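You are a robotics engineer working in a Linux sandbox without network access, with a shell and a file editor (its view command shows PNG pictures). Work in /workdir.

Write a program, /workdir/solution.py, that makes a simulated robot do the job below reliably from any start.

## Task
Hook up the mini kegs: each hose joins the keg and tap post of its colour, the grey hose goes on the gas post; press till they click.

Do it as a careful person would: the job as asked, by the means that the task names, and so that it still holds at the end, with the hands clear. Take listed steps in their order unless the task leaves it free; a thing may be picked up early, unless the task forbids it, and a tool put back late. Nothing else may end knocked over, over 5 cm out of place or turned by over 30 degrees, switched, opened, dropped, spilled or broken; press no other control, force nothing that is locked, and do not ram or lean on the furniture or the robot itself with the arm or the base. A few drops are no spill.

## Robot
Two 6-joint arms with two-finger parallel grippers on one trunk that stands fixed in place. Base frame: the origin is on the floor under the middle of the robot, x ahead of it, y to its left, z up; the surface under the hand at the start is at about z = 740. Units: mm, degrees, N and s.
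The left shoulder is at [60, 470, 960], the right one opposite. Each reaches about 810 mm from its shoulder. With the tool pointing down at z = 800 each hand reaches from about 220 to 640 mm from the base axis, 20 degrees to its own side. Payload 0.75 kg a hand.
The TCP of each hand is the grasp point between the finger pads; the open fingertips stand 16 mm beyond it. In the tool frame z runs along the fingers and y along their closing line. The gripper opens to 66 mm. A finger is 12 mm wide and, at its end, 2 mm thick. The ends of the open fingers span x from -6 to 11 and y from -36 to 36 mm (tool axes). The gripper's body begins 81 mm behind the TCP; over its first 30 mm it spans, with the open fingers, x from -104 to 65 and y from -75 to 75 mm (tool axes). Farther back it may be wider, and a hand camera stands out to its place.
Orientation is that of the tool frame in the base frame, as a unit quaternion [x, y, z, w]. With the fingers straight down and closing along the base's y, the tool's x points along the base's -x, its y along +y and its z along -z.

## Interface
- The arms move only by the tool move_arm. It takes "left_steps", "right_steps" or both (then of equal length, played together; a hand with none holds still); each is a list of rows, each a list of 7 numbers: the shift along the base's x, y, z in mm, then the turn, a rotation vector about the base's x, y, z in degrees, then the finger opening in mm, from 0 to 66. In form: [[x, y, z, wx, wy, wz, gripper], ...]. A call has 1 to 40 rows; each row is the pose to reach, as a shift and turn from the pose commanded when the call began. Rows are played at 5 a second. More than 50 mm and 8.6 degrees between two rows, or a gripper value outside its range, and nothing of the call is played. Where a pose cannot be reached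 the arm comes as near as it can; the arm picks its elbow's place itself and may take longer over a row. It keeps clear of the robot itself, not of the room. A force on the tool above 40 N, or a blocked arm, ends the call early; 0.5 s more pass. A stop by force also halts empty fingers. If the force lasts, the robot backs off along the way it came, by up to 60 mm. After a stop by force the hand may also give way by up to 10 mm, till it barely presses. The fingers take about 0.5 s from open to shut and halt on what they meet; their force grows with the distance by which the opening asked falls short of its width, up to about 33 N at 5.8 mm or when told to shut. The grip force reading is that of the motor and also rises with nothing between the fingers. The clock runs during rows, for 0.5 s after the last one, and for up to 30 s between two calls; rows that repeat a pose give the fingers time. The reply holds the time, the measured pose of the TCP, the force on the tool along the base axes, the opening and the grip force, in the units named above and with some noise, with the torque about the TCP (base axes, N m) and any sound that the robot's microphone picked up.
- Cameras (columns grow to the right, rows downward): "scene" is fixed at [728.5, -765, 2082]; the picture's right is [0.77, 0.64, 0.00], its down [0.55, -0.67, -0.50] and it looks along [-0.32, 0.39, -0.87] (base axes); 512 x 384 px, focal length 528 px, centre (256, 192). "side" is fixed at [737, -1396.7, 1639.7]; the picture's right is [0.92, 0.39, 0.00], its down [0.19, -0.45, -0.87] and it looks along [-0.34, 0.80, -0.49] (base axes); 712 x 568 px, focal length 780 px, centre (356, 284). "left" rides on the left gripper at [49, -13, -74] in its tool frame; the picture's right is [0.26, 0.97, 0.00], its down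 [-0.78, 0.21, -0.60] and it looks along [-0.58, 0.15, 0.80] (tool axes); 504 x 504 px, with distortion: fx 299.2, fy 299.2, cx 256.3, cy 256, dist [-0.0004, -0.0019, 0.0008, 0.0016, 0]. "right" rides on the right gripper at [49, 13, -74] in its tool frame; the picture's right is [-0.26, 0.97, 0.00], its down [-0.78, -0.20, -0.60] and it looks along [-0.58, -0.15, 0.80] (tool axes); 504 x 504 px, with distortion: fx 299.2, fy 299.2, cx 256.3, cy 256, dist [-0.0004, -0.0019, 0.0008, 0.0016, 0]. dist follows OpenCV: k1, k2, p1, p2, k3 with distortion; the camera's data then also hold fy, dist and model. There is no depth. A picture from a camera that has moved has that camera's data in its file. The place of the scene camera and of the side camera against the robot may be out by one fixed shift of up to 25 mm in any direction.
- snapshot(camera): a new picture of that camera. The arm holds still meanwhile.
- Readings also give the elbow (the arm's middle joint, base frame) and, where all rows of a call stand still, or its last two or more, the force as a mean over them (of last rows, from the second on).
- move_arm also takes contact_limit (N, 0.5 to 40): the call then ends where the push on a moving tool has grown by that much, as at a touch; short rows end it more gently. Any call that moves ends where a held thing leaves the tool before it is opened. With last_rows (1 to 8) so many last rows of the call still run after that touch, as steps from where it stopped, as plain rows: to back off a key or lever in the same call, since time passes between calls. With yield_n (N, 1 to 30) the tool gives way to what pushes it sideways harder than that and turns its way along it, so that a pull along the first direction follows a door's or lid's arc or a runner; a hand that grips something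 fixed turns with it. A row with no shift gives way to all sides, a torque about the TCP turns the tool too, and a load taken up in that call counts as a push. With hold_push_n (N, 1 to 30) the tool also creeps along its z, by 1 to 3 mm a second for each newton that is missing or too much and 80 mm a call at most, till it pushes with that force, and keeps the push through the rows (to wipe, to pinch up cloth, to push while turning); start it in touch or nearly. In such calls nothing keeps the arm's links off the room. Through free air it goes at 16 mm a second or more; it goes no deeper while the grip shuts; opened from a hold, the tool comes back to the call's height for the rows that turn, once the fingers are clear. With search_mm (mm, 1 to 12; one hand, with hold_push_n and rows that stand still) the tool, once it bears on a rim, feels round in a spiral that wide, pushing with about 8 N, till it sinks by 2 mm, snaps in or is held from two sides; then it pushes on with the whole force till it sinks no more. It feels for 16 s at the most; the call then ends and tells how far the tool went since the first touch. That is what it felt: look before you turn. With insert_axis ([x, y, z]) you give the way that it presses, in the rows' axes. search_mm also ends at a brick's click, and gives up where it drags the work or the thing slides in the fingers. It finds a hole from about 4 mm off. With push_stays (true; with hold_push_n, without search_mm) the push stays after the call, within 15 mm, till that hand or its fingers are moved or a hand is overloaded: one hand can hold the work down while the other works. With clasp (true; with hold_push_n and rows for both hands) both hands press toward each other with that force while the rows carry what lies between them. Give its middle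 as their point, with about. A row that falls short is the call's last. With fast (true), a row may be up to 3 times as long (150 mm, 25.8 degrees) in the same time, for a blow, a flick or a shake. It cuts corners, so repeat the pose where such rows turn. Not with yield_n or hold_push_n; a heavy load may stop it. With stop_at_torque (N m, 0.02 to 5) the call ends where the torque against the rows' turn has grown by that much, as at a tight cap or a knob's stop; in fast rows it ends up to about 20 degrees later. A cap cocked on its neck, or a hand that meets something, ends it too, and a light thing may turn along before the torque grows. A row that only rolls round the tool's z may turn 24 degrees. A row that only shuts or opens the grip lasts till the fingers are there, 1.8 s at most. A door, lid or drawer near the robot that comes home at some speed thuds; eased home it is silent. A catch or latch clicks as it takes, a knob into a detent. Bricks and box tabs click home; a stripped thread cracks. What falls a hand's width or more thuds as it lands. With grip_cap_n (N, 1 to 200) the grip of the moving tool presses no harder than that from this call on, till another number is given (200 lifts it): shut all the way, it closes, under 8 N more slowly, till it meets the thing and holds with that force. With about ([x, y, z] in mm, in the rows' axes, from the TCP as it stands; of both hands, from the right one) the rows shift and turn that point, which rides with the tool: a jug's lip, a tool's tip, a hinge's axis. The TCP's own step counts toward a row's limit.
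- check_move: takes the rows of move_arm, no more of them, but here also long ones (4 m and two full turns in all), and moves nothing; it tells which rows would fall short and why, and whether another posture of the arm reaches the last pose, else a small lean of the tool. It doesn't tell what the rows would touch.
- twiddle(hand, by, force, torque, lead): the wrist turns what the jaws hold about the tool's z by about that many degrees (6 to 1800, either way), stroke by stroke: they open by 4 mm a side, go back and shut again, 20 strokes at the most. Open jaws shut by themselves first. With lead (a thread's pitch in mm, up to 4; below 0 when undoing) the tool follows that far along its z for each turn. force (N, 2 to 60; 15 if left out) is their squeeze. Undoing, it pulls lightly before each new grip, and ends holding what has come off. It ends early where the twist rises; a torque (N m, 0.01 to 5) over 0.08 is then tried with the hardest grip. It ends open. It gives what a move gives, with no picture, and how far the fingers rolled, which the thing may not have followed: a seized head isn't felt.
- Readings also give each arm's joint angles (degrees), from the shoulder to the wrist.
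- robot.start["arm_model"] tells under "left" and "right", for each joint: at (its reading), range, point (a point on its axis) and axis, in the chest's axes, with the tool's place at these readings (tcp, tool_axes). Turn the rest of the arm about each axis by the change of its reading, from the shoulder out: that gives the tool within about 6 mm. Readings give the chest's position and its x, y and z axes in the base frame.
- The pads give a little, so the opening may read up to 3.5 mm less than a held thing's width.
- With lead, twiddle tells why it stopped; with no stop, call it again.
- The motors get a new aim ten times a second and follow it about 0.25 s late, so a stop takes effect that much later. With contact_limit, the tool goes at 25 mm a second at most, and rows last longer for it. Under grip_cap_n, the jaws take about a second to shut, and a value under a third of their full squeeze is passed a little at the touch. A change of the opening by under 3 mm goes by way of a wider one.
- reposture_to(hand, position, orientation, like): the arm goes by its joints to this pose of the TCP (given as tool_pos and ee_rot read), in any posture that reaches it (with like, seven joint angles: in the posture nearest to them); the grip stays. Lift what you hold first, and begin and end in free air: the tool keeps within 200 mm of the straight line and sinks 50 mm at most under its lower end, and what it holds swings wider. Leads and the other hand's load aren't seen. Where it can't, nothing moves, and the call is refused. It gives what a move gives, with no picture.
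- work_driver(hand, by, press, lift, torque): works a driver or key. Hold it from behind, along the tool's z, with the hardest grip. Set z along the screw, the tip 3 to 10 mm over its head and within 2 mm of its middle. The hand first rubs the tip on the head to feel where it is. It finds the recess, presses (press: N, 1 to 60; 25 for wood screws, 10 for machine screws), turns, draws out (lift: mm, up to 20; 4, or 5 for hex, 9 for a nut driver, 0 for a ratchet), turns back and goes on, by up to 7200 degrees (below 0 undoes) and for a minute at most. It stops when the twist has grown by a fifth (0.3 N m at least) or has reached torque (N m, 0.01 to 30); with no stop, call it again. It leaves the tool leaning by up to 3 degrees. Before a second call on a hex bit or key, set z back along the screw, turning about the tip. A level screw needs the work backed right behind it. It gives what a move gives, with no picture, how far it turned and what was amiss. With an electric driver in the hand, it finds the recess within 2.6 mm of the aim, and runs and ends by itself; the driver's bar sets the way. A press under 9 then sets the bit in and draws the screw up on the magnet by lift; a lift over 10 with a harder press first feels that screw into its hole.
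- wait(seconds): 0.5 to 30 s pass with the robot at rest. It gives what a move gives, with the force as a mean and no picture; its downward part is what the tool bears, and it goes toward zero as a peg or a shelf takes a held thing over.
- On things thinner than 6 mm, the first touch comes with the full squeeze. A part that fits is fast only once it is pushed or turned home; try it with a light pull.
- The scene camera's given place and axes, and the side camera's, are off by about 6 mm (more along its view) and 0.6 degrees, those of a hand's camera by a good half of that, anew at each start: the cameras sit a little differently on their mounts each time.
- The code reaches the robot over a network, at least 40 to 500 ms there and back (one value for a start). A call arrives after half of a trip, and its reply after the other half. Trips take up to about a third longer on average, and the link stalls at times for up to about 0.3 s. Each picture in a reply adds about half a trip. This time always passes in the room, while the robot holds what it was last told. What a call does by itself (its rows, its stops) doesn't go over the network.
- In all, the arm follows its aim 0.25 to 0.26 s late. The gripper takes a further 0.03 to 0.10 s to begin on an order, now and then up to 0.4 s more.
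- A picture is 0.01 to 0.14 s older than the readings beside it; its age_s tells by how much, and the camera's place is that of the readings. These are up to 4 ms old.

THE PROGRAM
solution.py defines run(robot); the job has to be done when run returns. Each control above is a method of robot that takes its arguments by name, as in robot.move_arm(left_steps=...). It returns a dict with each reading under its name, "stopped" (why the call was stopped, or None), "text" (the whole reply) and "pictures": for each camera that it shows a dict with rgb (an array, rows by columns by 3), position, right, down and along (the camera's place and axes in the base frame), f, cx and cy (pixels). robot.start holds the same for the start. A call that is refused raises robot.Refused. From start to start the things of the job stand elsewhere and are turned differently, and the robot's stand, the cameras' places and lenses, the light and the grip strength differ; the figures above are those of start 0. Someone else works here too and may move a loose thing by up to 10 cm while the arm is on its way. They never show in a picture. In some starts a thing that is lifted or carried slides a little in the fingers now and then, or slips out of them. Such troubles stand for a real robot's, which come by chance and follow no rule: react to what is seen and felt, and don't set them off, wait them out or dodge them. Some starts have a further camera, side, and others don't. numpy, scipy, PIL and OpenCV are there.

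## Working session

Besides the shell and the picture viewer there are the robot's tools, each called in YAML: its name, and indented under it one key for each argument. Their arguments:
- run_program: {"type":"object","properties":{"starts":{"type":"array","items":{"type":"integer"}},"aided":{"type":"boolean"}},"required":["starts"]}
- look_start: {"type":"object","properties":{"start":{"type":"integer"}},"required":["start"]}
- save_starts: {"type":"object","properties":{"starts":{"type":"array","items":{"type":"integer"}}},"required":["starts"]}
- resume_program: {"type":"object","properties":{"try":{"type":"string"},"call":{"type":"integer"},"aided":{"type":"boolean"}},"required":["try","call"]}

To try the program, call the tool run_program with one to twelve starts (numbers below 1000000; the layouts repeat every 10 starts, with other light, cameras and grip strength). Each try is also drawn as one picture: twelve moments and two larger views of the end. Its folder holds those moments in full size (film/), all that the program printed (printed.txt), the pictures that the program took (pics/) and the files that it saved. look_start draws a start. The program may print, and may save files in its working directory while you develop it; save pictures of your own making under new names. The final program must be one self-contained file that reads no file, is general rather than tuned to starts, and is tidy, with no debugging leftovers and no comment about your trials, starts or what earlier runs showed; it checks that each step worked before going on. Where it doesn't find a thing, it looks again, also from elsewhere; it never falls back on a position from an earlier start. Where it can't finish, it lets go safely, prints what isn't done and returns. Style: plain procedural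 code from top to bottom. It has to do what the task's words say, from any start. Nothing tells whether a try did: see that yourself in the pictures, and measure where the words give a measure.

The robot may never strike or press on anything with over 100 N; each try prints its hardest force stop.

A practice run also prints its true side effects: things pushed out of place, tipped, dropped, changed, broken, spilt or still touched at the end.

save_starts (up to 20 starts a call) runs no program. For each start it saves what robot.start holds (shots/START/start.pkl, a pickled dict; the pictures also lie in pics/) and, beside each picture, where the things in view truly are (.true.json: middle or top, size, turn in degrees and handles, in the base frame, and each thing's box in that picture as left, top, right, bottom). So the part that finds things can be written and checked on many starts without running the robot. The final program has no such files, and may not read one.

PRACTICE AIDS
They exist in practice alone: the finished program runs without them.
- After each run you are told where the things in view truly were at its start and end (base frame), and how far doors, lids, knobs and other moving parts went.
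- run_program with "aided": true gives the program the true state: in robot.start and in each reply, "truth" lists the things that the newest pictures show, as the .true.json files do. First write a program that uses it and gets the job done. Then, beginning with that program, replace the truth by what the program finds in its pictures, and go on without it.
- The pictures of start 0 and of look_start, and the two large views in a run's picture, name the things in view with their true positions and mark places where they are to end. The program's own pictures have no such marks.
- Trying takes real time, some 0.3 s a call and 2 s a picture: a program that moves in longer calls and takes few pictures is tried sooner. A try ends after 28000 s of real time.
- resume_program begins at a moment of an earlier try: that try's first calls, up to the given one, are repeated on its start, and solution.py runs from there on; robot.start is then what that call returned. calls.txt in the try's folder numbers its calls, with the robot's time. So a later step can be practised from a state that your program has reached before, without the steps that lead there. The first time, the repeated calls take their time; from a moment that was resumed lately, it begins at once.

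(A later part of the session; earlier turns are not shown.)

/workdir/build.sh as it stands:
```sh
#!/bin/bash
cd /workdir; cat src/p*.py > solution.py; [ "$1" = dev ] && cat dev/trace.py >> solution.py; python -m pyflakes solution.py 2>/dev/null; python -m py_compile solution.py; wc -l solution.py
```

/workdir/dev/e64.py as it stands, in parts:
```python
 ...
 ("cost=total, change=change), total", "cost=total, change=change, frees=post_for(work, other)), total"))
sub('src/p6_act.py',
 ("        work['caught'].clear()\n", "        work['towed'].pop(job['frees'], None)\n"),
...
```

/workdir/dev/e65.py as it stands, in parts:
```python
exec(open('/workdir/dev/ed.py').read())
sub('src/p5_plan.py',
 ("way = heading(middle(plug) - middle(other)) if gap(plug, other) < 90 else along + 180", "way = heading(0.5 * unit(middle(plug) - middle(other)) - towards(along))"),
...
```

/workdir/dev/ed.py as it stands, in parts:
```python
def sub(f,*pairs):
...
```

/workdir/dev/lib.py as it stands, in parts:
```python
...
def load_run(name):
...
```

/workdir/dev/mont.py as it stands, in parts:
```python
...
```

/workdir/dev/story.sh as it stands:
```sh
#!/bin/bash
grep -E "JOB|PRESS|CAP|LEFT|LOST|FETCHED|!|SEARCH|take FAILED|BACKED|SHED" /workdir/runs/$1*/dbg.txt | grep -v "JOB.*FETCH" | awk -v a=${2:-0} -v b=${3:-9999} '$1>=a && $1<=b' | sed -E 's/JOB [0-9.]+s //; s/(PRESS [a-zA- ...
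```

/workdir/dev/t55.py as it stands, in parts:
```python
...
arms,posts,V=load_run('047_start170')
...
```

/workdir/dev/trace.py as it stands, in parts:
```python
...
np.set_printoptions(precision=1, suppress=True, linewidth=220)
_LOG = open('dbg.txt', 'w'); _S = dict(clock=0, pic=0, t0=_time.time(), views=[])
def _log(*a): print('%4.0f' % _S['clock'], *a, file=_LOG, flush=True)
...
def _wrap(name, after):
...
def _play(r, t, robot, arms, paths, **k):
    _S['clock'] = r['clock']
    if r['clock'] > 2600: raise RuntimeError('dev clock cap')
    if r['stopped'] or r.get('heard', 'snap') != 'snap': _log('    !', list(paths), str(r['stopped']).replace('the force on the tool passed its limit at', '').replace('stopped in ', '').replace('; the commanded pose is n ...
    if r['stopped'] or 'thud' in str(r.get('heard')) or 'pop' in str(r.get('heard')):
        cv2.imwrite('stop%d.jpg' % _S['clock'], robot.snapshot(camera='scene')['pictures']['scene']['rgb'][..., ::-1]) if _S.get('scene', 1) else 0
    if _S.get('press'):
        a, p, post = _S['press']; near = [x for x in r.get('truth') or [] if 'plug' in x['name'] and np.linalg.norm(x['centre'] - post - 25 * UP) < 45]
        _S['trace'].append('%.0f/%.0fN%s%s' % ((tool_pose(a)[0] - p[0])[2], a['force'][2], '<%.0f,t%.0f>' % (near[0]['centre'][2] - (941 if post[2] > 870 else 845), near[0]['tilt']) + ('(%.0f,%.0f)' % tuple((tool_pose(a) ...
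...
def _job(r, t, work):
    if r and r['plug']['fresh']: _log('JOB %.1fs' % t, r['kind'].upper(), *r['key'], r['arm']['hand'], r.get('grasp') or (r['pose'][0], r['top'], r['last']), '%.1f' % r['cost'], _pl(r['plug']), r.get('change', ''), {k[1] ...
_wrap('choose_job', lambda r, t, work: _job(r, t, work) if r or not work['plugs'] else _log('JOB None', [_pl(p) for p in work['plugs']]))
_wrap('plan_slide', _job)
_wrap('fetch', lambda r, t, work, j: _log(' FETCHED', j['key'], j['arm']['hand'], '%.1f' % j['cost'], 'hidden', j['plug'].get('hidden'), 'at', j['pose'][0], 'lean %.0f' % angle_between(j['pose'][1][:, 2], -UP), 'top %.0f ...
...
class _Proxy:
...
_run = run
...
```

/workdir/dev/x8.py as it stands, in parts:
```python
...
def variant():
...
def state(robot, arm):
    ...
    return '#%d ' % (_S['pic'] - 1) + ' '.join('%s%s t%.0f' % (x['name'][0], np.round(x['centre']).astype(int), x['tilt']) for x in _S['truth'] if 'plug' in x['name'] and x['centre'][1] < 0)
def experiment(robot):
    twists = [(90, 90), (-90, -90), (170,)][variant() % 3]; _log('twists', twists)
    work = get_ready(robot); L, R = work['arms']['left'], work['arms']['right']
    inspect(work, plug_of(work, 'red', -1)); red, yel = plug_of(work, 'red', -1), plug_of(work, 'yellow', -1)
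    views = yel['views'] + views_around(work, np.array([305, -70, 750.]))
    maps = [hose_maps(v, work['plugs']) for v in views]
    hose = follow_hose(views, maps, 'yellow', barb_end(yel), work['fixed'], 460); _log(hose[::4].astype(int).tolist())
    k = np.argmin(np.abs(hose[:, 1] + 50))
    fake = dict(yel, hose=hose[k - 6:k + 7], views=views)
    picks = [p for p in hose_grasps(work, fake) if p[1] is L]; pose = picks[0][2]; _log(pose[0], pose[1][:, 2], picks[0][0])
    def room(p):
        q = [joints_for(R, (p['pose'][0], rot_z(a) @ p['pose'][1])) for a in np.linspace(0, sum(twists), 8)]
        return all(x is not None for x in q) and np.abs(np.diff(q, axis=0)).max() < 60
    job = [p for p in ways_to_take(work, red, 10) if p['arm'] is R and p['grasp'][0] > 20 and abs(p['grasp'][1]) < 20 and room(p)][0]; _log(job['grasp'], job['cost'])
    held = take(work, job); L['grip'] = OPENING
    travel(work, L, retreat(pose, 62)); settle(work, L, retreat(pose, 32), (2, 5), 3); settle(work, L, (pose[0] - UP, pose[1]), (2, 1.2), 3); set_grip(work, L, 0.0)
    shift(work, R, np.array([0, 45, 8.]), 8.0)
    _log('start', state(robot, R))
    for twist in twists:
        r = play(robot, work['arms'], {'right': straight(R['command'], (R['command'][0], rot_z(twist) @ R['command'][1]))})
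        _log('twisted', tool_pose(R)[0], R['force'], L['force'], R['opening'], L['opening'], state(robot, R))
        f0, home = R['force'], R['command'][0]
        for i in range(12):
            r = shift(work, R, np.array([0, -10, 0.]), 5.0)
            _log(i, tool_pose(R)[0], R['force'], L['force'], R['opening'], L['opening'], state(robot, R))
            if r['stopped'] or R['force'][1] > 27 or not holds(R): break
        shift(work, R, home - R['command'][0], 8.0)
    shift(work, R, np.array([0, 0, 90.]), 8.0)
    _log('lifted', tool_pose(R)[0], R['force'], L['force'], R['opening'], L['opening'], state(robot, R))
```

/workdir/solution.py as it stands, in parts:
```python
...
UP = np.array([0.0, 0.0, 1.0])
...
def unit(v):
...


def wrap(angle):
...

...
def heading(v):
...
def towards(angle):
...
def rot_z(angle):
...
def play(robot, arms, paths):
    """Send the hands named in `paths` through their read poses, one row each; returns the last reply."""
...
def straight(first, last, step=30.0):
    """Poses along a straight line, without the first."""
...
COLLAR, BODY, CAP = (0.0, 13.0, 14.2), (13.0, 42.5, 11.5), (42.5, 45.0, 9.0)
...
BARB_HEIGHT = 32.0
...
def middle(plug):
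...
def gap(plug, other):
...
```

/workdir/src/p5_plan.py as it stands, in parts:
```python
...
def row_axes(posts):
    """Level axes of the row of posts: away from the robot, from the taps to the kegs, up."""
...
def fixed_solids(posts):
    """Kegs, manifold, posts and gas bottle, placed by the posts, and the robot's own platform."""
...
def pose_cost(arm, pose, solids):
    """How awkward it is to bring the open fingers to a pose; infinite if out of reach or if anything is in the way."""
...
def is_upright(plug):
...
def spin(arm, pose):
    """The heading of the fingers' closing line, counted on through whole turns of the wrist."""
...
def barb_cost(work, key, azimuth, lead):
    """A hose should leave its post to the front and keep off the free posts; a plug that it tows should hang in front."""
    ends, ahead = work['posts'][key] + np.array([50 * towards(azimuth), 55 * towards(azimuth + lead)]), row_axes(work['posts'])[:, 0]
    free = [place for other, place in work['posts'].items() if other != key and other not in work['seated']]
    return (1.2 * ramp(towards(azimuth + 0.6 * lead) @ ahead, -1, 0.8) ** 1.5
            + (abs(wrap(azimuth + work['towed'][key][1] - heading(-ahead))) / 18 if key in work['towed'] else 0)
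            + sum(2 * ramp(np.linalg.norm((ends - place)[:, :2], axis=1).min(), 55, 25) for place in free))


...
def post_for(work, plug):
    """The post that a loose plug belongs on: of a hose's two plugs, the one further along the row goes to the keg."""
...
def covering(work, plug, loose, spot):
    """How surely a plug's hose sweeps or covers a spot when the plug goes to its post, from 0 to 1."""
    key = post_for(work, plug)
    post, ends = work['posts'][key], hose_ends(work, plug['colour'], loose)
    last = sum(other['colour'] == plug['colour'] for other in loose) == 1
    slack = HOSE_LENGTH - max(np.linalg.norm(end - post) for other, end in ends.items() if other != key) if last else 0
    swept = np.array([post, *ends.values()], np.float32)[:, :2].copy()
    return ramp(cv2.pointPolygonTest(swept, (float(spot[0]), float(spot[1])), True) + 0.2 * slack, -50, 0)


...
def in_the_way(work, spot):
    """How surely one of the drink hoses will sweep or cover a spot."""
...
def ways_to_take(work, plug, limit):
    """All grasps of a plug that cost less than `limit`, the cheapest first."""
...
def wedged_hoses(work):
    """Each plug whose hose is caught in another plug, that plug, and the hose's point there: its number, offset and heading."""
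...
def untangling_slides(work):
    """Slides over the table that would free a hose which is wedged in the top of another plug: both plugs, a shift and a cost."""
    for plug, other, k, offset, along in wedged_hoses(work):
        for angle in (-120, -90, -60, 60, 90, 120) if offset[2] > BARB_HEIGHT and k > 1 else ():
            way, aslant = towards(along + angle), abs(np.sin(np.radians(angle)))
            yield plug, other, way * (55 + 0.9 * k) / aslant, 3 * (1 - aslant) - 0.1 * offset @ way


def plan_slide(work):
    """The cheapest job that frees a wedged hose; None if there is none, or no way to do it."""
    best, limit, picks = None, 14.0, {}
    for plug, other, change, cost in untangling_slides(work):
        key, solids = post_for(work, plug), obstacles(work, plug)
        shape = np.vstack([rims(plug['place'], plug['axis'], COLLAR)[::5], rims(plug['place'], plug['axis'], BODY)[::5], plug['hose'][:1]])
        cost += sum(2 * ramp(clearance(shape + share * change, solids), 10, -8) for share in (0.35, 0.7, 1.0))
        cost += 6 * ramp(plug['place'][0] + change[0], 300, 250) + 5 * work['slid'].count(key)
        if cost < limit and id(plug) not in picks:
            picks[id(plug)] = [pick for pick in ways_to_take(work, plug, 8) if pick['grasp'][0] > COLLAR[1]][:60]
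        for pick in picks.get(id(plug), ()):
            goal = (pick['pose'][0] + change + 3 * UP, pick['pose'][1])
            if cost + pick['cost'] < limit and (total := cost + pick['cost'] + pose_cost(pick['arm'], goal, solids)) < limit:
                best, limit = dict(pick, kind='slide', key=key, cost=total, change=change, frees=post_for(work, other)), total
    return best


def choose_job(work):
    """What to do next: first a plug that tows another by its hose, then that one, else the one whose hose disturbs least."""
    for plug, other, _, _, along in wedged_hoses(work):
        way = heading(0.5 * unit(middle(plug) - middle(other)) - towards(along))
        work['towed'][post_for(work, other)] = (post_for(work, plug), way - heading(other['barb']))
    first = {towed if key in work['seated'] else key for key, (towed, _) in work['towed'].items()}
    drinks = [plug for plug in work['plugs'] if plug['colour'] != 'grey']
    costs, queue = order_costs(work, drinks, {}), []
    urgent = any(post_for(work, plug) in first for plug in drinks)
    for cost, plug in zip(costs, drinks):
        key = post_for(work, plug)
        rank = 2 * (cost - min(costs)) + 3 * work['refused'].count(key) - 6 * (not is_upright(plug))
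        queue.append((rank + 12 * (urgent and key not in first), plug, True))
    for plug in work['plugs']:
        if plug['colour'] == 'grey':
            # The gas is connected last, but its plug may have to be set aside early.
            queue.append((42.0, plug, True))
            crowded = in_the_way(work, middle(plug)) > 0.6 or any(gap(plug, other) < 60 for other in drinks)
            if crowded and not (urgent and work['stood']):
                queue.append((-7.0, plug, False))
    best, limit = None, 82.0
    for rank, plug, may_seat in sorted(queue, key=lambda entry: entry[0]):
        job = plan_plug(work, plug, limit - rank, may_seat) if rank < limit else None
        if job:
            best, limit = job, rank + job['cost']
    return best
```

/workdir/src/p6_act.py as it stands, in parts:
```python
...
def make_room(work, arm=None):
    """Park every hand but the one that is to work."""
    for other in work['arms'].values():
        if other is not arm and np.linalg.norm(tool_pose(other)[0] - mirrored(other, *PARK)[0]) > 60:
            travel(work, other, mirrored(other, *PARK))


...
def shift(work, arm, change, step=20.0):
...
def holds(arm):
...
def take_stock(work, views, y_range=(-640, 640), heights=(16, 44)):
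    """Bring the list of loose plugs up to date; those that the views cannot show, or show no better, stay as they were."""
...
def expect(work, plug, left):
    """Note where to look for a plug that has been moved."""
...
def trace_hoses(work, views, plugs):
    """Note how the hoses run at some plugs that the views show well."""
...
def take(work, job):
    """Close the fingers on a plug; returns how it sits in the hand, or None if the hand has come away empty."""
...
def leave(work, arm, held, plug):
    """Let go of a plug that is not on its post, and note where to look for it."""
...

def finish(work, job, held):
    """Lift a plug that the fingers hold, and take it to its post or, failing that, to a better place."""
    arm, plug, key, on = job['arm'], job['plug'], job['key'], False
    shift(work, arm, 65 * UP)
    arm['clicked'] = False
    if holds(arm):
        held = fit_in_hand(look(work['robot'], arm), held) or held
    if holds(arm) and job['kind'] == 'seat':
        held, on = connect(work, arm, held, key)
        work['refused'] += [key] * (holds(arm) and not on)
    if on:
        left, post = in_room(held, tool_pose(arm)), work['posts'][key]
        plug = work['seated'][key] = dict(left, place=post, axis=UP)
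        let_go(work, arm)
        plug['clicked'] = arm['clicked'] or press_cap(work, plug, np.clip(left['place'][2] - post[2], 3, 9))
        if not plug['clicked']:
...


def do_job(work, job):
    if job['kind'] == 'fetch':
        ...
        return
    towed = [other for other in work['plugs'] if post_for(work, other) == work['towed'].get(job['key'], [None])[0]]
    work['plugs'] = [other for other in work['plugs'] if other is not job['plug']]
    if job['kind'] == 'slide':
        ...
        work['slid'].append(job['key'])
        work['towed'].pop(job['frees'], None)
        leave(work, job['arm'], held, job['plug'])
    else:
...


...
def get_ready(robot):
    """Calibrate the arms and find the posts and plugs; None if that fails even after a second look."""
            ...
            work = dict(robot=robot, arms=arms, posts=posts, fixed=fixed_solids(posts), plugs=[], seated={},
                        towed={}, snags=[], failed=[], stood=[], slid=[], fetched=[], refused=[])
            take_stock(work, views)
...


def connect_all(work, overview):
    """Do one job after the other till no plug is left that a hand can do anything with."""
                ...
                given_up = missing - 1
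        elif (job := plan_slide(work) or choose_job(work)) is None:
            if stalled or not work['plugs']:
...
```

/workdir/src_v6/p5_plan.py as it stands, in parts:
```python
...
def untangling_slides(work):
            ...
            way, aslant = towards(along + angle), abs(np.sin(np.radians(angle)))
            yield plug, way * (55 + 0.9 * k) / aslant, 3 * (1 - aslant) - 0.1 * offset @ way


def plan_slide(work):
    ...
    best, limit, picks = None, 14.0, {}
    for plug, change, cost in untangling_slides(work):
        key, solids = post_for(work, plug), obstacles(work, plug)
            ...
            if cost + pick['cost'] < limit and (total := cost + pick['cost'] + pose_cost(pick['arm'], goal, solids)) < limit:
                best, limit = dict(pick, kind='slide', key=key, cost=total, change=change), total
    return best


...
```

```bash
cd /workdir; rm -rf src_v7; cp -r src src_v7; grep -l "{[a-z]*: \|{'[a-z]*': -\?[0-9]" runs/05[01]*/dbg.txt; grep -h "JOB" runs/05[01]_start1[56][0-9]/dbg.txt | grep "{" | head; cat dev/ed.py
python - <<'E'
import sys; sys.path.insert(0,'dev')
from ed import *
sub('src/p5_plan.py',
('''    """A hose should leave its post to the front and keep off the free posts; a plug that it tows should hang in front."""''',
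 '''    """A hose should leave its post to the front and keep off the free posts."""'''),
('''            + (abs(wrap(azimuth + work['towed'][key][1] - heading(-ahead))) / 18 if key in work['towed'] else 0)
''',''),
('''    """What to do next: first a plug that tows another by its hose, then that one, else the one whose hose disturbs least."""
    for plug, other, _, _, along in wedged_hoses(work):
        way = heading(0.5 * unit(middle(plug) - middle(other)) - towards(along))
        work['towed'][post_for(work, other)] = (post_for(work, plug), way - heading(other['barb']))
    first = {towed if key in work['seated'] else key for key, (towed, _) in work['towed'].items()}
''','''    """What to do next: the plug whose hose disturbs the others least, as far as it is easy to get at."""
'''),
('''    urgent = any(post_for(work, plug) in first for plug in drinks)
''',''),
('''        key = post_for(work, plug)
        rank = 2 * (cost - min(costs)) + 3 * work['refused'].count(key) - 6 * (not is_upright(plug))
        queue.append((rank + 12 * (urgent and key not in first), plug, True))
''','''        rank = 2 * (cost - min(costs)) + 3 * work['refused'].count(post_for(work, plug)) - 6 * (not is_upright(plug))
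        queue.append((rank, plug, True))
'''),
('''            crowded = in_the_way(work, middle(plug)) > 0.6 or any(gap(plug, other) < 60 for other in drinks)
            if crowded and not (urgent and work['stood']):
''','''            if in_the_way(work, middle(plug)) > 0.6 or any(gap(plug, other) < 60 for other in drinks):
'''),
('''    """Slides over the table that would free a hose which is wedged in the top of another plug: both plugs, a shift and a cost."""
    for plug, other, k, offset, along in wedged_hoses(work):''','''    """Slides over the table that would free a hose which is wedged in the top of another plug: its plug, a shift and a cost."""
    for plug, _, k, offset, along in wedged_hoses(work):'''),
('yield plug, other, way * (55','yield plug, way * (55'),
('for plug, other, change, cost in untangling_slides','for plug, change, cost in untangling_slides'),
(", change=change, frees=post_for(work, other))",", change=change)"),
('''            picks[id(plug)] = [pick for pick in ways_to_take(work, plug, 8) if pick['grasp'][0] > COLLAR[1]][:60]
''','''            picks[id(plug)] = body_grasps(work, plug)
'''),
('''def plan_slide(work):''','''def body_grasps(work, plug):
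    return [pick for pick in ways_to_take(work, plug, 8) if pick['grasp'][0] > COLLAR[1]][:60]


def plan_slide(work):'''),
('''def choose_job(work):''','''def cost_after(work, pick, change, twist):
    """The cost of the pose to which a shift and a twist about the vertical take a grasp, if the wrist can turn that far."""
    arm, pose = pick['arm'], (pick['pose'][0] + change, rot_z(twist) @ pick['pose'][1])
    cost = pose_cost(arm, pose, work['fixed'])
    return cost if cost < np.inf and abs(spin(arm, pose) - spin(arm, pick['pose']) - twist) < 90 else np.inf


def plan_wrench(work):
    """A job for both hands that frees a hose which is wedged in the side of another plug; None if there is none."""
    for plug, other, _, offset, _ in wedged_hoses(work):
        twins = [twin for twin in work['plugs'] if twin['colour'] == plug['colour'] and twin is not plug]
        if offset[2] > BARB_HEIGHT or not twins or len(work['wrenched']) > 3:
            continue
        way = unit((middle(twins[0]) - middle(other)) * [1, 1, 0])
        holders = [(pick['cost'] + cost_after(work, pick, 45 * way + 8 * UP, twist)
                    + min(cost_after(work, pick, 45 * way + 8 * UP, -twist), 1.0), pick, twist)
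                   for pick in body_grasps(work, other) for twist in (90, -90)]
        cost, holder, twist = min(holders, key=lambda entry: entry[0], default=(np.inf, None, 0))
        anchors = [(pick['cost'] + cost_after(work, pick, 200 * way + 65 * UP, 0), pick)
                   for pick in body_grasps(work, twins[0]) if holder and pick['arm'] is not holder['arm']]
        extra, anchor = min(anchors, key=lambda entry: entry[0], default=(np.inf, None))
        if cost + extra < np.inf:
            twists = [twist, -2 * twist] if cost_after(work, holder, 45 * way + 8 * UP, -twist) < np.inf else [twist]
            return dict(holder, kind='wrench', key=post_for(work, other), cost=cost + extra, way=way, twists=twists, caught=plug,
                        anchor=dict(anchor, kind='stand', key=post_for(work, twins[0])))
    return None


def choose_job(work):'''))
sub('src/p6_act.py',
('''    """Park every hand but the one that is to work."""
    for other in work['arms'].values():
        if other is not arm and np''','''    """Park every empty hand but the one that is to work."""
    for other in work['arms'].values():
        if other is not arm and not holds(other) and np'''),
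('''def do_job(work, job):''','''def tug(work, arm, way):
    """Pull at a hose by its plug till it comes free of what holds it, or holds fast; tells whether it is free."""
    pulls = []
    for _ in range(18):
        if shift(work, arm, 10 * way, 5.0)['stopped'] or not all(map(holds, work['arms'].values())):
            return False
        pulls.append(-arm['force'] @ way)
        taut = pulls[-1] - max(pulls[:2])
        if taut > 20 or taut < 2.5 and pulls[-1] < max(pulls) - 6:
            break
    return taut < 2.5


def wrench(work, job, held):
    """Twist a held plug in which a hose is wedged, while the other hand pulls that hose out sideways."""
    arm, anchor, way, free = job['arm'], job['anchor'], job['way'], False
    work['wrenched'].append(job['key'])
    anchor_held = take(work, anchor)
    if anchor_held is None:
        anchor['plug'].pop('hose')
        leave(work, arm, held, job['plug'])
        return
    work['plugs'] = [other for other in work['plugs'] if other is not anchor['plug']]
    shift(work, arm, 45 * way + 8 * UP, 8.0)
    shift(work, anchor['arm'], 65 * UP)
    for twist in job['twists']:
        if not free and holds(arm) and holds(anchor['arm']):
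            twisted = (arm['command'][0], rot_z(twist / 2) @ arm['command'][1])
            path = straight(arm['command'], twisted) + straight(twisted, (twisted[0], rot_z(twist / 2) @ twisted[1]))
            play(work['robot'], work['arms'], {arm['hand']: path})
            free = tug(work, anchor['arm'], way)
            shift(work, anchor['arm'], -50 * way)
    expect(work, job['caught'], dict(job['caught'], place=job['plug']['place'] + 70 * way))
    finish(work, anchor, anchor_held)
    make_room(work, arm)
    finish(work, dict(job, kind='seat' if free else 'stand'), held)


def do_job(work, job):'''),
('''    towed = [other for other in work['plugs'] if post_for(work, other) == work['towed'].get(job['key'], [None])[0]]
''',''),
('''        work['towed'].pop(job['frees'], None)
''',''),
('''    else:
        finish(work, job, held)
    for plug in towed if job['key'] in work['seated'] else ():
        expect(work, plug, dict(plug, place=work['posts'][job['key']] - row_axes(work['posts']) @ [50, 0, 30]))
''','''    elif job['kind'] == 'wrench':
        wrench(work, job, held)
    else:
        finish(work, job, held)
'''),
("towed={}, snags=[], failed=[], stood=[], slid=[],","snags=[], failed=[], stood=[], slid=[], wrenched=[],"),
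("(job := plan_slide(work) or choose_job(work))","(job := plan_wrench(work) or plan_slide(work) or choose_job(work))"))
sub('dev/trace.py',
(", {k[1]: int(wrap(v[1])) for k, v in work['towed'].items() if k not in work['seated']} or '')",", r.get('twists', ''), r['anchor']['grasp'] if 'anchor' in r else '')"),
("_wrap('plan_slide', _job)","_wrap('plan_slide', _job); _wrap('plan_wrench', _job)\n_tug, _shift = tug, shift\ndef tug(work, arm, way):\n    global shift\n    f = []\n    def shift(*a): r = _shift(*a); f.append(int(-arm['force'] @ way)); return r\n    r = _tug(work, arm, way); shift = _shift; _log('  TUG', r, f, [a['opening'] for a in work['arms'].values()]); return r"),
("r['clock'] > 2600","r['clock'] > CAP_S"),("_LOG = open","CAP_S = 2600; _LOG = open"))
E
sed -i 's/JOB|PRESS/JOB|TUG|PRESS/' dev/story.sh; grep -n "towed" src/*.py dev/trace.py; ./build.sh dev; sed -i 's/CAP_S = 2600/CAP_S = 620/' solution.py; cat dev/t55.py
```

```text
runs/050_start180/dbg.txt
runs/050_start190/dbg.txt
runs/051_start200/dbg.txt
runs/051_start210/dbg.txt
runs/051_start220/dbg.txt
def sub(f,*pairs):
    f='/workdir/'+f; s=open(f).read()
    for a,b in pairs:
        assert a in s,(f,a)
        s=s.replace(a,b)
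    open(f,'w').write(s)
def swap(f,first,last,new):
    f='/workdir/'+f; s=open(f).read(); a=s.index(first); b=s.index(last,a+1) if last else len(s)
    open(f,'w').write(s[:a]+new+s[b:])
2114 solution.py
exec(open('/workdir/dev/lib.py').read())
arms,posts,V=load_run('047_start170')
work=dict(robot=None,arms=arms,posts=posts,fixed=fixed_solids(posts),plugs=[],seated={},towed={},snags=[],failed=[],stood=[],slid=[],fetched=[],refused=[])
for a in arms.values(): a.update(stops=0,snags=0)
take_stock(work,V[:20])
for n in (20,23,26,29):
    views=V[n:n+3]; y=np.mean([v['camera'][0][1] for v in views])
    take_stock(work,views,(y-170,y+170))
    trace_hoses(work,views,[p for p in work['plugs'] if p['views'][0] in [v for v in views if v is p['views'][0]]]) if 0 else trace_hoses(work,views,[p for p in work['plugs'] if any(p['views'][0] is v for v in views)])
print([(a['colour'],b['colour'],k,o,al) for a,b,k,o,al in wedged_hoses(work)])
for i in range(3):
    t=time.time(); j=plan_slide(work) or choose_job(work); print(j['kind'],j['key'],j['cost'],j.get('grasp'),work['towed'],time.time()-t)
    if j['kind']=='stand': work['stood'].append(j['key'])
    elif j['kind']=='seat':
        c,az=best_seat(work,j['arm'],j['held'],j['key'],{}); print('az',az)
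        arm=j['arm']; arm['joints']=joints_for(arm,retreat(j['pose'],65)); arm['read']=arm['command']=forward(arm,arm['joints'])
        pose=upright_pose(j['held'],posts[j['key']],az); t=time.time()
        print([forward(arm,q)[0] for q in route(work,arm,(pose[0]+58*UP,pose[1]),j['held'])],time.time()-t)
        work['plugs']=[p for p in work['plugs'] if p is not j['plug']]; work['seated'][j['key']]=dict(j['plug'],place=posts[j['key']],axis=UP,barb=towards(az))
```

```bash
cd /workdir; cat > dev/t62.py <<'E'
exec(open('/workdir/dev/lib.py').read())
for name in sys.argv[1:]:
    arms,posts,V=load_run(name)
    work=dict(robot=None,arms=arms,posts=posts,fixed=fixed_solids(posts),plugs=[],seated={},wrenched=[],snags=[],failed=[],stood=[],slid=[],fetched=[],refused=[])
    for a in arms.values(): a.update(stops=0,snags=0)
    take_stock(work,V[:20])
    for n in (20,23):
        views=V[n:n+3]; y=np.mean([v['camera'][0][1] for v in views])
        take_stock(work,views,(y-170,y+170))
        trace_hoses(work,views,[p for p in work['plugs'] if any(p['views'][0] is v for v in views)])
    print([(a['colour'],b['colour'],k,o,int(al)) for a,b,k,o,al in wedged_hoses(work)])
    t=time.time(); j=plan_wrench(work); print(j and (j['key'],j['cost'],j['grasp'],j['twists'],j['anchor']['grasp'],j['anchor']['key']),time.time()-t)
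E
python dev/t62.py 054_start160 054_start170 054_start180 051_start200
```

```text
[('yellow', 'red', np.int64(13), array([ 3. , -2.1, 16.5]), 101), ('grey', 'blue', np.int64(0), array([-3.7, -5.4, 38.6]), -71)]
(('tap', 'red'), np.float64(1.194745531480993), (26, 0, 0, 0), [-90], (26, 0, 0, 0), ('keg', 'yellow')) 3.92008113861084
[('yellow', 'red', np.int64(14), array([ 2.2, -1.6, 18.2]), 98), ('grey', 'blue', np.int64(0), array([-3.4, -5.3, 39.2]), -73)]
(('tap', 'red'), np.float64(1.17815694099365), (26, 0, 0, 0), [-90], (26, 0, 0, 0), ('keg', 'yellow')) 2.356626510620117
[('yellow', 'red', np.int64(15), array([ 1.2, -0.1, 13.6]), 99), ('grey', 'blue', np.int64(0), array([-3.4, -4.8, 38.7]), -71)]
(('tap', 'red'), np.float64(1.186895267448782), (26, 0, 0, 0), [-90], (26, 0, 0, 0), ('keg', 'yellow')) 2.432978630065918
[('yellow', 'red', np.int64(13), array([ 1.8,  2.9, 19.5]), 97), ('grey', 'blue', np.int64(0), array([-2.7, -5. , 38.3]), -75)]
(('tap', 'red'), np.float64(1.198223145252399), (26, 0, 0, 0), [-90], (26, 0, 0, 0), ('keg', 'yellow')) 2.325582504272461
```

run_program:
  starts: [200,210,220]
  aided: true

```text
start 200: the program crashed; ended at 627 s after 311 calls; force stops 0; side effects: none; picture: runs/055_start200/film.png
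truly, at the start (base frame, mm): yellow hose middle [305.0, -104.0, 753.0]; yellow hose plug middle [301.0, 207.0, 763.0], turned -25.0 degrees; yellow hose plug middle [304.0, -352.0, 763.0], turned 31.0 degrees; red hose middle [299.0, 1.0, 757.0]; red hose plug middle [313.0, 250.0, 762.0], turned -124.0 degrees; red hose plug middle [320.0, -308.0, 763.0], turned 160.0 degrees; blue hose middle [407.0, -65.0, 752.0]; blue hose plug middle [379.0, 185.0, 762.0], turned 120.0 degrees; blue hose plug middle [377.0, -372.0, 764.0], turned 159.0 degrees; grey gas hose middle [432.0, -476.0, 806.0]; grey hose plug middle [347.0, -365.0, 766.0], turned 57.0 degrees
truly, at the end (base frame, mm): yellow hose middle [383.0, 44.0, 868.0]; yellow hose plug middle [482.0, 93.0, 941.0], turned -131.0 degrees; yellow hose plug middle [368.0, -111.0, 762.0], turned 25.0 degrees; red hose middle [302.0, 18.0, 777.0]; red hose plug middle [308.0, 242.0, 762.0], turned -114.0 degrees; red hose plug middle [482.0, -167.0, 845.0], turned -132.0 degrees; blue hose middle [414.0, -143.0, 794.0]; blue hose plug middle [264.0, 20.0, 759.0], turned -172.0 degrees; blue hose plug middle [487.0, -235.0, 845.0], turned 159.0 degrees; grey gas hose middle [471.0, -531.0, 805.0]; grey hose plug middle [357.0, -516.0, 765.0], turned 98.0 degrees
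Traceback (most recent call last):
  File "solution.py", line 2110, in run
    try: _run(_Proxy(robot))
         ~~~~^^^^^^^^^^^^^^^
  File "solution.py", line 2010, in run
    connect_all(work, search(work) if attempt else None)
    ~~~~~~~~~~~^^^^^^^^^^^^^^^^^^^^^^^^^^^^^^^^^^^^^^^^^
  File "solution.py", line 1997, in connect_all
    inspect(work, job['plug'])
    ~~~~~~~^^^^^^^^^^^^^^^^^^^
  File "solution.py", line 1566, in inspect
    views = views_around(work, spot)
  File "solution.py", line 1556, in views_around
    view = view_from(work, arm, np.array([spot[0] + share * (x - spot[0]), spot[1] + share * y, height]), spot)
  File "solution.py", line 1541, in view_from
    if ways and travel(work, arm, min(ways, key=lambda way: way[0])[1]):
                ~~~~~~^^^^^^^^^^^^^^^^^^^^^^^^^^^^^^^^^^^^^^^^^^^^^^^^^
  File "solution.py", line 2030, in outer
    t = _time.process_time(); r = inner(*a, **k); after(r, _time.process_time() - t, *a, **k); return r
                                  ~~~~~^^^^^^^^^
  File "solution.py", line 1425, in travel
    stopped = play(work['robot'], work['arms'], {arm['hand']: path[1:]})['stopped']
              ~~~~^^^^^^^^^^^^^^^^^^^^^^^^^^^^^^^^^^^^^^^^^^^^^^^^^^^^^^
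  File "solution.py", line 2030, in outer
    t = _time.process_time(); r = inner(*a, **k); after(r, _time.process_time() - t, *a, **k); return r
                                                  ~~~~~^^^^^^^^^^^^^^^^^^^^^^^^^^^^^^^^^^^^^^
  File "solution.py", line 2034, in _play
    if r['clock'] > CAP_S: raise RuntimeError('dev clock cap')
                           ^^^^^^^^^^^^^^^^^^^^^^^^^^^^^^^^^^^
RuntimeError: dev clock cap

start 210: the program crashed; ended at 620 s after 326 calls; force stops 0; side effects: none; picture: runs/055_start210/film.png
truly, at the start (base frame, mm): yellow hose middle [305.0, -104.0, 753.0]; yellow hose plug middle [301.0, 207.0, 763.0], turned -25.0 degrees; yellow hose plug middle [304.0, -352.0, 763.0], turned 31.0 degrees; red hose middle [299.0, 1.0, 757.0]; red hose plug middle [313.0, 250.0, 762.0], turned -124.0 degrees; red hose plug middle [320.0, -308.0, 763.0], turned 160.0 degrees; blue hose middle [407.0, -65.0, 752.0]; blue hose plug middle [379.0, 185.0, 762.0], turned 120.0 degrees; blue hose plug middle [377.0, -372.0, 764.0], turned 159.0 degrees; grey gas hose middle [432.0, -476.0, 806.0]; grey hose plug middle [347.0, -365.0, 766.0], turned 57.0 degrees
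truly, at the end (base frame, mm): yellow hose middle [472.0, -154.0, 883.0]; yellow hose plug middle [485.0, 86.0, 941.0], turned 0.0 degrees; yellow hose plug middle [481.0, -307.0, 845.0], turned -127.0 degrees; red hose middle [356.0, -94.0, 837.0]; red hose plug middle [481.0, -37.0, 940.0], turned -126.0 degrees; red hose plug middle [482.0, -167.0, 845.0], turned -132.0 degrees; blue hose middle [383.0, 20.0, 887.0]; blue hose plug middle [482.0, 216.0, 942.0], turned -31.0 degrees; blue hose plug middle [482.0, -236.0, 845.0], turned -150.0 degrees; grey gas hose middle [467.0, -515.0, 804.0]; grey hose plug middle [359.0, -461.0, 764.0], turned 88.0 degrees
Traceback (most recent call last):
  File "solution.py", line 2110, in run
    try: _run(_Proxy(robot))
         ~~~~^^^^^^^^^^^^^^^
  File "solution.py", line 2010, in run
    connect_all(work, search(work) if attempt else None)
    ~~~~~~~~~~~^^^^^^^^^^^^^^^^^^^^^^^^^^^^^^^^^^^^^^^^^
  File "solution.py", line 2000, in connect_all
    do_job(work, job)
    ~~~~~~^^^^^^^^^^^
  File "solution.py", line 1908, in do_job
    held = take(work, job)
  File "solution.py", line 2030, in outer
    t = _time.process_time(); r = inner(*a, **k); after(r, _time.process_time() - t, *a, **k); return r
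                                  ~~~~~^^^^^^^^^
  File "solution.py", line 1626, in take
    there = settle(work, arm, retreat(pose, 32), (2, 5), 3) < 8 and settle(work, arm, pose, (1.5, 1.2), 4) < 4
                                                                    ~~~~~~^^^^^^^^^^^^^^^^^^^^^^^^^^^^^^^^
  File "solution.py", line 2030, in outer
    t = _time.process_time(); r = inner(*a, **k); after(r, _time.process_time() - t, *a, **k); return r
                                  ~~~~~^^^^^^^^^
  File "solution.py", line 1461, in settle
    reply = steer(work['robot'], work['arms'], arm, goal)
  File "solution.py", line 219, in steer
    return play(robot, arms, {arm['hand']: straight(arm['command'], forward(arm, aim + change + take_up), step)})
  File "solution.py", line 2030, in outer
    t = _time.process_time(); r = inner(*a, **k); after(r, _time.process_time() - t, *a, **k); return r
                                                  ~~~~~^^^^^^^^^^^^^^^^^^^^^^^^^^^^^^^^^^^^^^
  File "solution.py", line 2034, in _play
    if r['clock'] > CAP_S: raise RuntimeError('dev clock cap')
                           ^^^^^^^^^^^^^^^^^^^^^^^^^^^^^^^^^^^
RuntimeError: dev clock cap

start 220: the program crashed; ended at 624 s after 286 calls; force stops 0; side effects: none; picture: runs/055_start220/film.png
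truly, at the start (base frame, mm): yellow hose middle [305.0, -104.0, 753.0]; yellow hose plug middle [301.0, 207.0, 763.0], turned -25.0 degrees; yellow hose plug middle [304.0, -352.0, 763.0], turned 31.0 degrees; red hose middle [299.0, 1.0, 757.0]; red hose plug middle [313.0, 250.0, 762.0], turned -124.0 degrees; red hose plug middle [320.0, -308.0, 763.0], turned 160.0 degrees; blue hose middle [407.0, -65.0, 752.0]; blue hose plug middle [379.0, 185.0, 762.0], turned 120.0 degrees; blue hose plug middle [377.0, -372.0, 764.0], turned 159.0 degrees; grey gas hose middle [432.0, -476.0, 806.0]; grey hose plug middle [347.0, -365.0, 766.0], turned 57.0 degrees
truly, at the end (base frame, mm): yellow hose middle [263.0, -13.0, 763.0]; yellow hose plug middle [311.0, 135.0, 754.0], turned 43.0 degrees; yellow hose plug middle [396.0, -136.0, 758.0], turned -83.0 degrees; red hose middle [239.0, -4.0, 758.0]; red hose plug middle [348.0, 162.0, 758.0], turned -146.0 degrees; red hose plug middle [351.0, -159.0, 754.0], turned 9.0 degrees; blue hose middle [421.0, -6.0, 828.0]; blue hose plug middle [483.0, 216.0, 941.0], turned -25.0 degrees; blue hose plug middle [481.0, -238.0, 845.0], turned -116.0 degrees; grey gas hose middle [474.0, -533.0, 805.0]; grey hose plug middle [356.0, -551.0, 765.0], turned 119.0 degrees
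Traceback (most recent call last):
  File "solution.py", line 2110, in run
    try: _run(_Proxy(robot))
         ~~~~^^^^^^^^^^^^^^^
  File "solution.py", line 2010, in run
    connect_all(work, search(work) if attempt else None)
    ~~~~~~~~~~~^^^^^^^^^^^^^^^^^^^^^^^^^^^^^^^^^^^^^^^^^
  File "solution.py", line 1997, in connect_all
    inspect(work, job['plug'])
    ~~~~~~~^^^^^^^^^^^^^^^^^^^
  File "solution.py", line 1566, in inspect
    views = views_around(work, spot)
  File "solution.py", line 1556, in views_around
    view = view_from(work, arm, np.array([spot[0] + share * (x - spot[0]), spot[1] + share * y, height]), spot)
  File "solution.py", line 1541, in view_from
    if ways and travel(work, arm, min(ways, key=lambda way: way[0])[1]):
                ~~~~~~^^^^^^^^^^^^^^^^^^^^^^^^^^^^^^^^^^^^^^^^^^^^^^^^^
  File "solution.py", line 2030, in outer
    t = _time.process_time(); r = inner(*a, **k); after(r, _time.process_time() - t, *a, **k); return r
                                  ~~~~~^^^^^^^^^
  File "solution.py", line 1425, in travel
    stopped = play(work['robot'], work['arms'], {arm['hand']: path[1:]})['stopped']
              ~~~~^^^^^^^^^^^^^^^^^^^^^^^^^^^^^^^^^^^^^^^^^^^^^^^^^^^^^^
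  File "solution.py", line 2030, in outer
    t = _time.process_time(); r = inner(*a, **k); after(r, _time.process_time() - t, *a, **k); return r
                                                  ~~~~~^^^^^^^^^^^^^^^^^^^^^^^^^^^^^^^^^^^^^^
  File "solution.py", line 2034, in _play
    if r['clock'] > CAP_S: raise RuntimeError('dev clock cap')
                           ^^^^^^^^^^^^^^^^^^^^^^^^^^^^^^^^^^^
RuntimeError: dev clock cap
```

```bash
cd /workdir; for s in 200 210 220; do echo == $s; dev/story.sh 055_start$s 0 900 150; done
```

```text
== 200
 105 WRENCH tap red right 26 0 0 0 1 red[ 314 -316 762] t2 b70 m0.53 [-90] 26 0 0 0
 152 TUG True [6 6 7 10 10 11 12 5] [23.0 23]
 166 LEFT yel[336 109 764] t0 b175 m0.00
 193 PRESS ok b135
 250 STAND tap grey right 26 0 0 0 4 gre[ 338 -366 764] t9 b-37 m0.26 
 276 LEFT gre[ 347 -463 763] t3 b1 m0.00
 285 STAND tap grey right 26 0 0 0 6 gre[ 345 -464 763] t5 b-4 m0.36 
 309 LEFT gre[ 348 -522 763] t0 b-6 m0.00
 345 SEAT keg yellow left 27 15 195 0 0 yel[336 112 763] t1 b153 m0.60 
 381 PRESS ON b135
 401 CAP True 3
 415 STAND tap blue right 7 90 0 0 12 blu[ 394 -441 753] t94 b115 m0.52 
 448 LEFT blu[ 336 -367 754] t89 b-77 m0.00
 462 SEAT tap blue right 8 -55 195 0 8 blu[ 338 -363 755] t89 b-84 m0.56 
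 499 PRESS ON b68
 553 CAP True 5
 585 SEAT keg blue left 7 -70 165 0 7 blu[319 60 755] t96 b-106 m0.39 
 599 take FAILED
== 210
 103 WRENCH tap red right 26 0 0 0 1 red[ 314 -315 762] t2 b70 m0.55 [-90] 26 0 0 0
 158 TUG True [6 7 7 9 11 14 15 20 17 14 4] [22.8 22]
 172 LEFT yel[357 87 765] t1 b-34 m0.00
 195 PRESS ok b135
 242 STAND tap grey right 26 0 0 0 4 gre[ 340 -367 765] t13 b-28 m0.29 
 267 LEFT gre[ 351 -462 762] t0 b1 m0.00
 288 SEAT tap blue right 26 0 0 0 0 blu[ 381 -375 761] t0 b80 m0.54 
 321 PRESS ok b120
 342 SEAT keg blue left 27 30 345 -12 2 blu[373 183 763] t1 b41 m0.52 
 380 PRESS ok b-105
 397 SEAT tap yellow right 25 58 15 0 9 yel[ 272 -234 755] t94 b9 m0.39 
 451 PRESS ok b161
 470 SEAT keg yellow left 7 -70 165 0 8 yel[332 81 756] t95 b-64 m0.38 
 516 PRESS ok b-81
 533 SEAT keg red left 27 30 165 -12 3 red[313 241 761] t1 b135 m0.60 
 571 PRESS ON b150
 597 CAP True 3
 608 SEAT tap grey right 27 15 165 0 0 gre[ 349 -463 763] t4 b-7 m0.37 
== 220
 105 WRENCH tap red right 26 0 0 0 1 red[ 314 -315 761] t2 b69 m0.55 [-90] 26 0 0 0
 160 ! [left] row 3 left hand: the held thing left the tool None [302 319 839] 0.1
 160 TUG False [7 8 9 10 11 15 17 20 20 25 0] [0.1 23]
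 163 LOST yel[304 276 762] t0 b-115 m0.00
 188 LEFT red[ 353 -150 764] t0 b-179 m0.00
 289 SEARCHED
 337 STAND tap grey right 27 -20 0 0 4 gre[ 339 -369 764] t14 b-24 m0.26 
 363 LEFT gre[ 350 -563 763] t1 b-11 m0.00
 397 SEAT tap blue right 26 0 0 0 0 blu[ 374 -369 761] t1 b76 m0.53 
 432 PRESS ok b150
 457 SEAT keg blue left 27 30 15 0 0 blu[375 183 763] t0 b29 m0.53 
 496 PRESS ok b-120
 590 FETCHED keg yellow left 12 hidden None at [282 94. 760] to [341 47 808. ]
```

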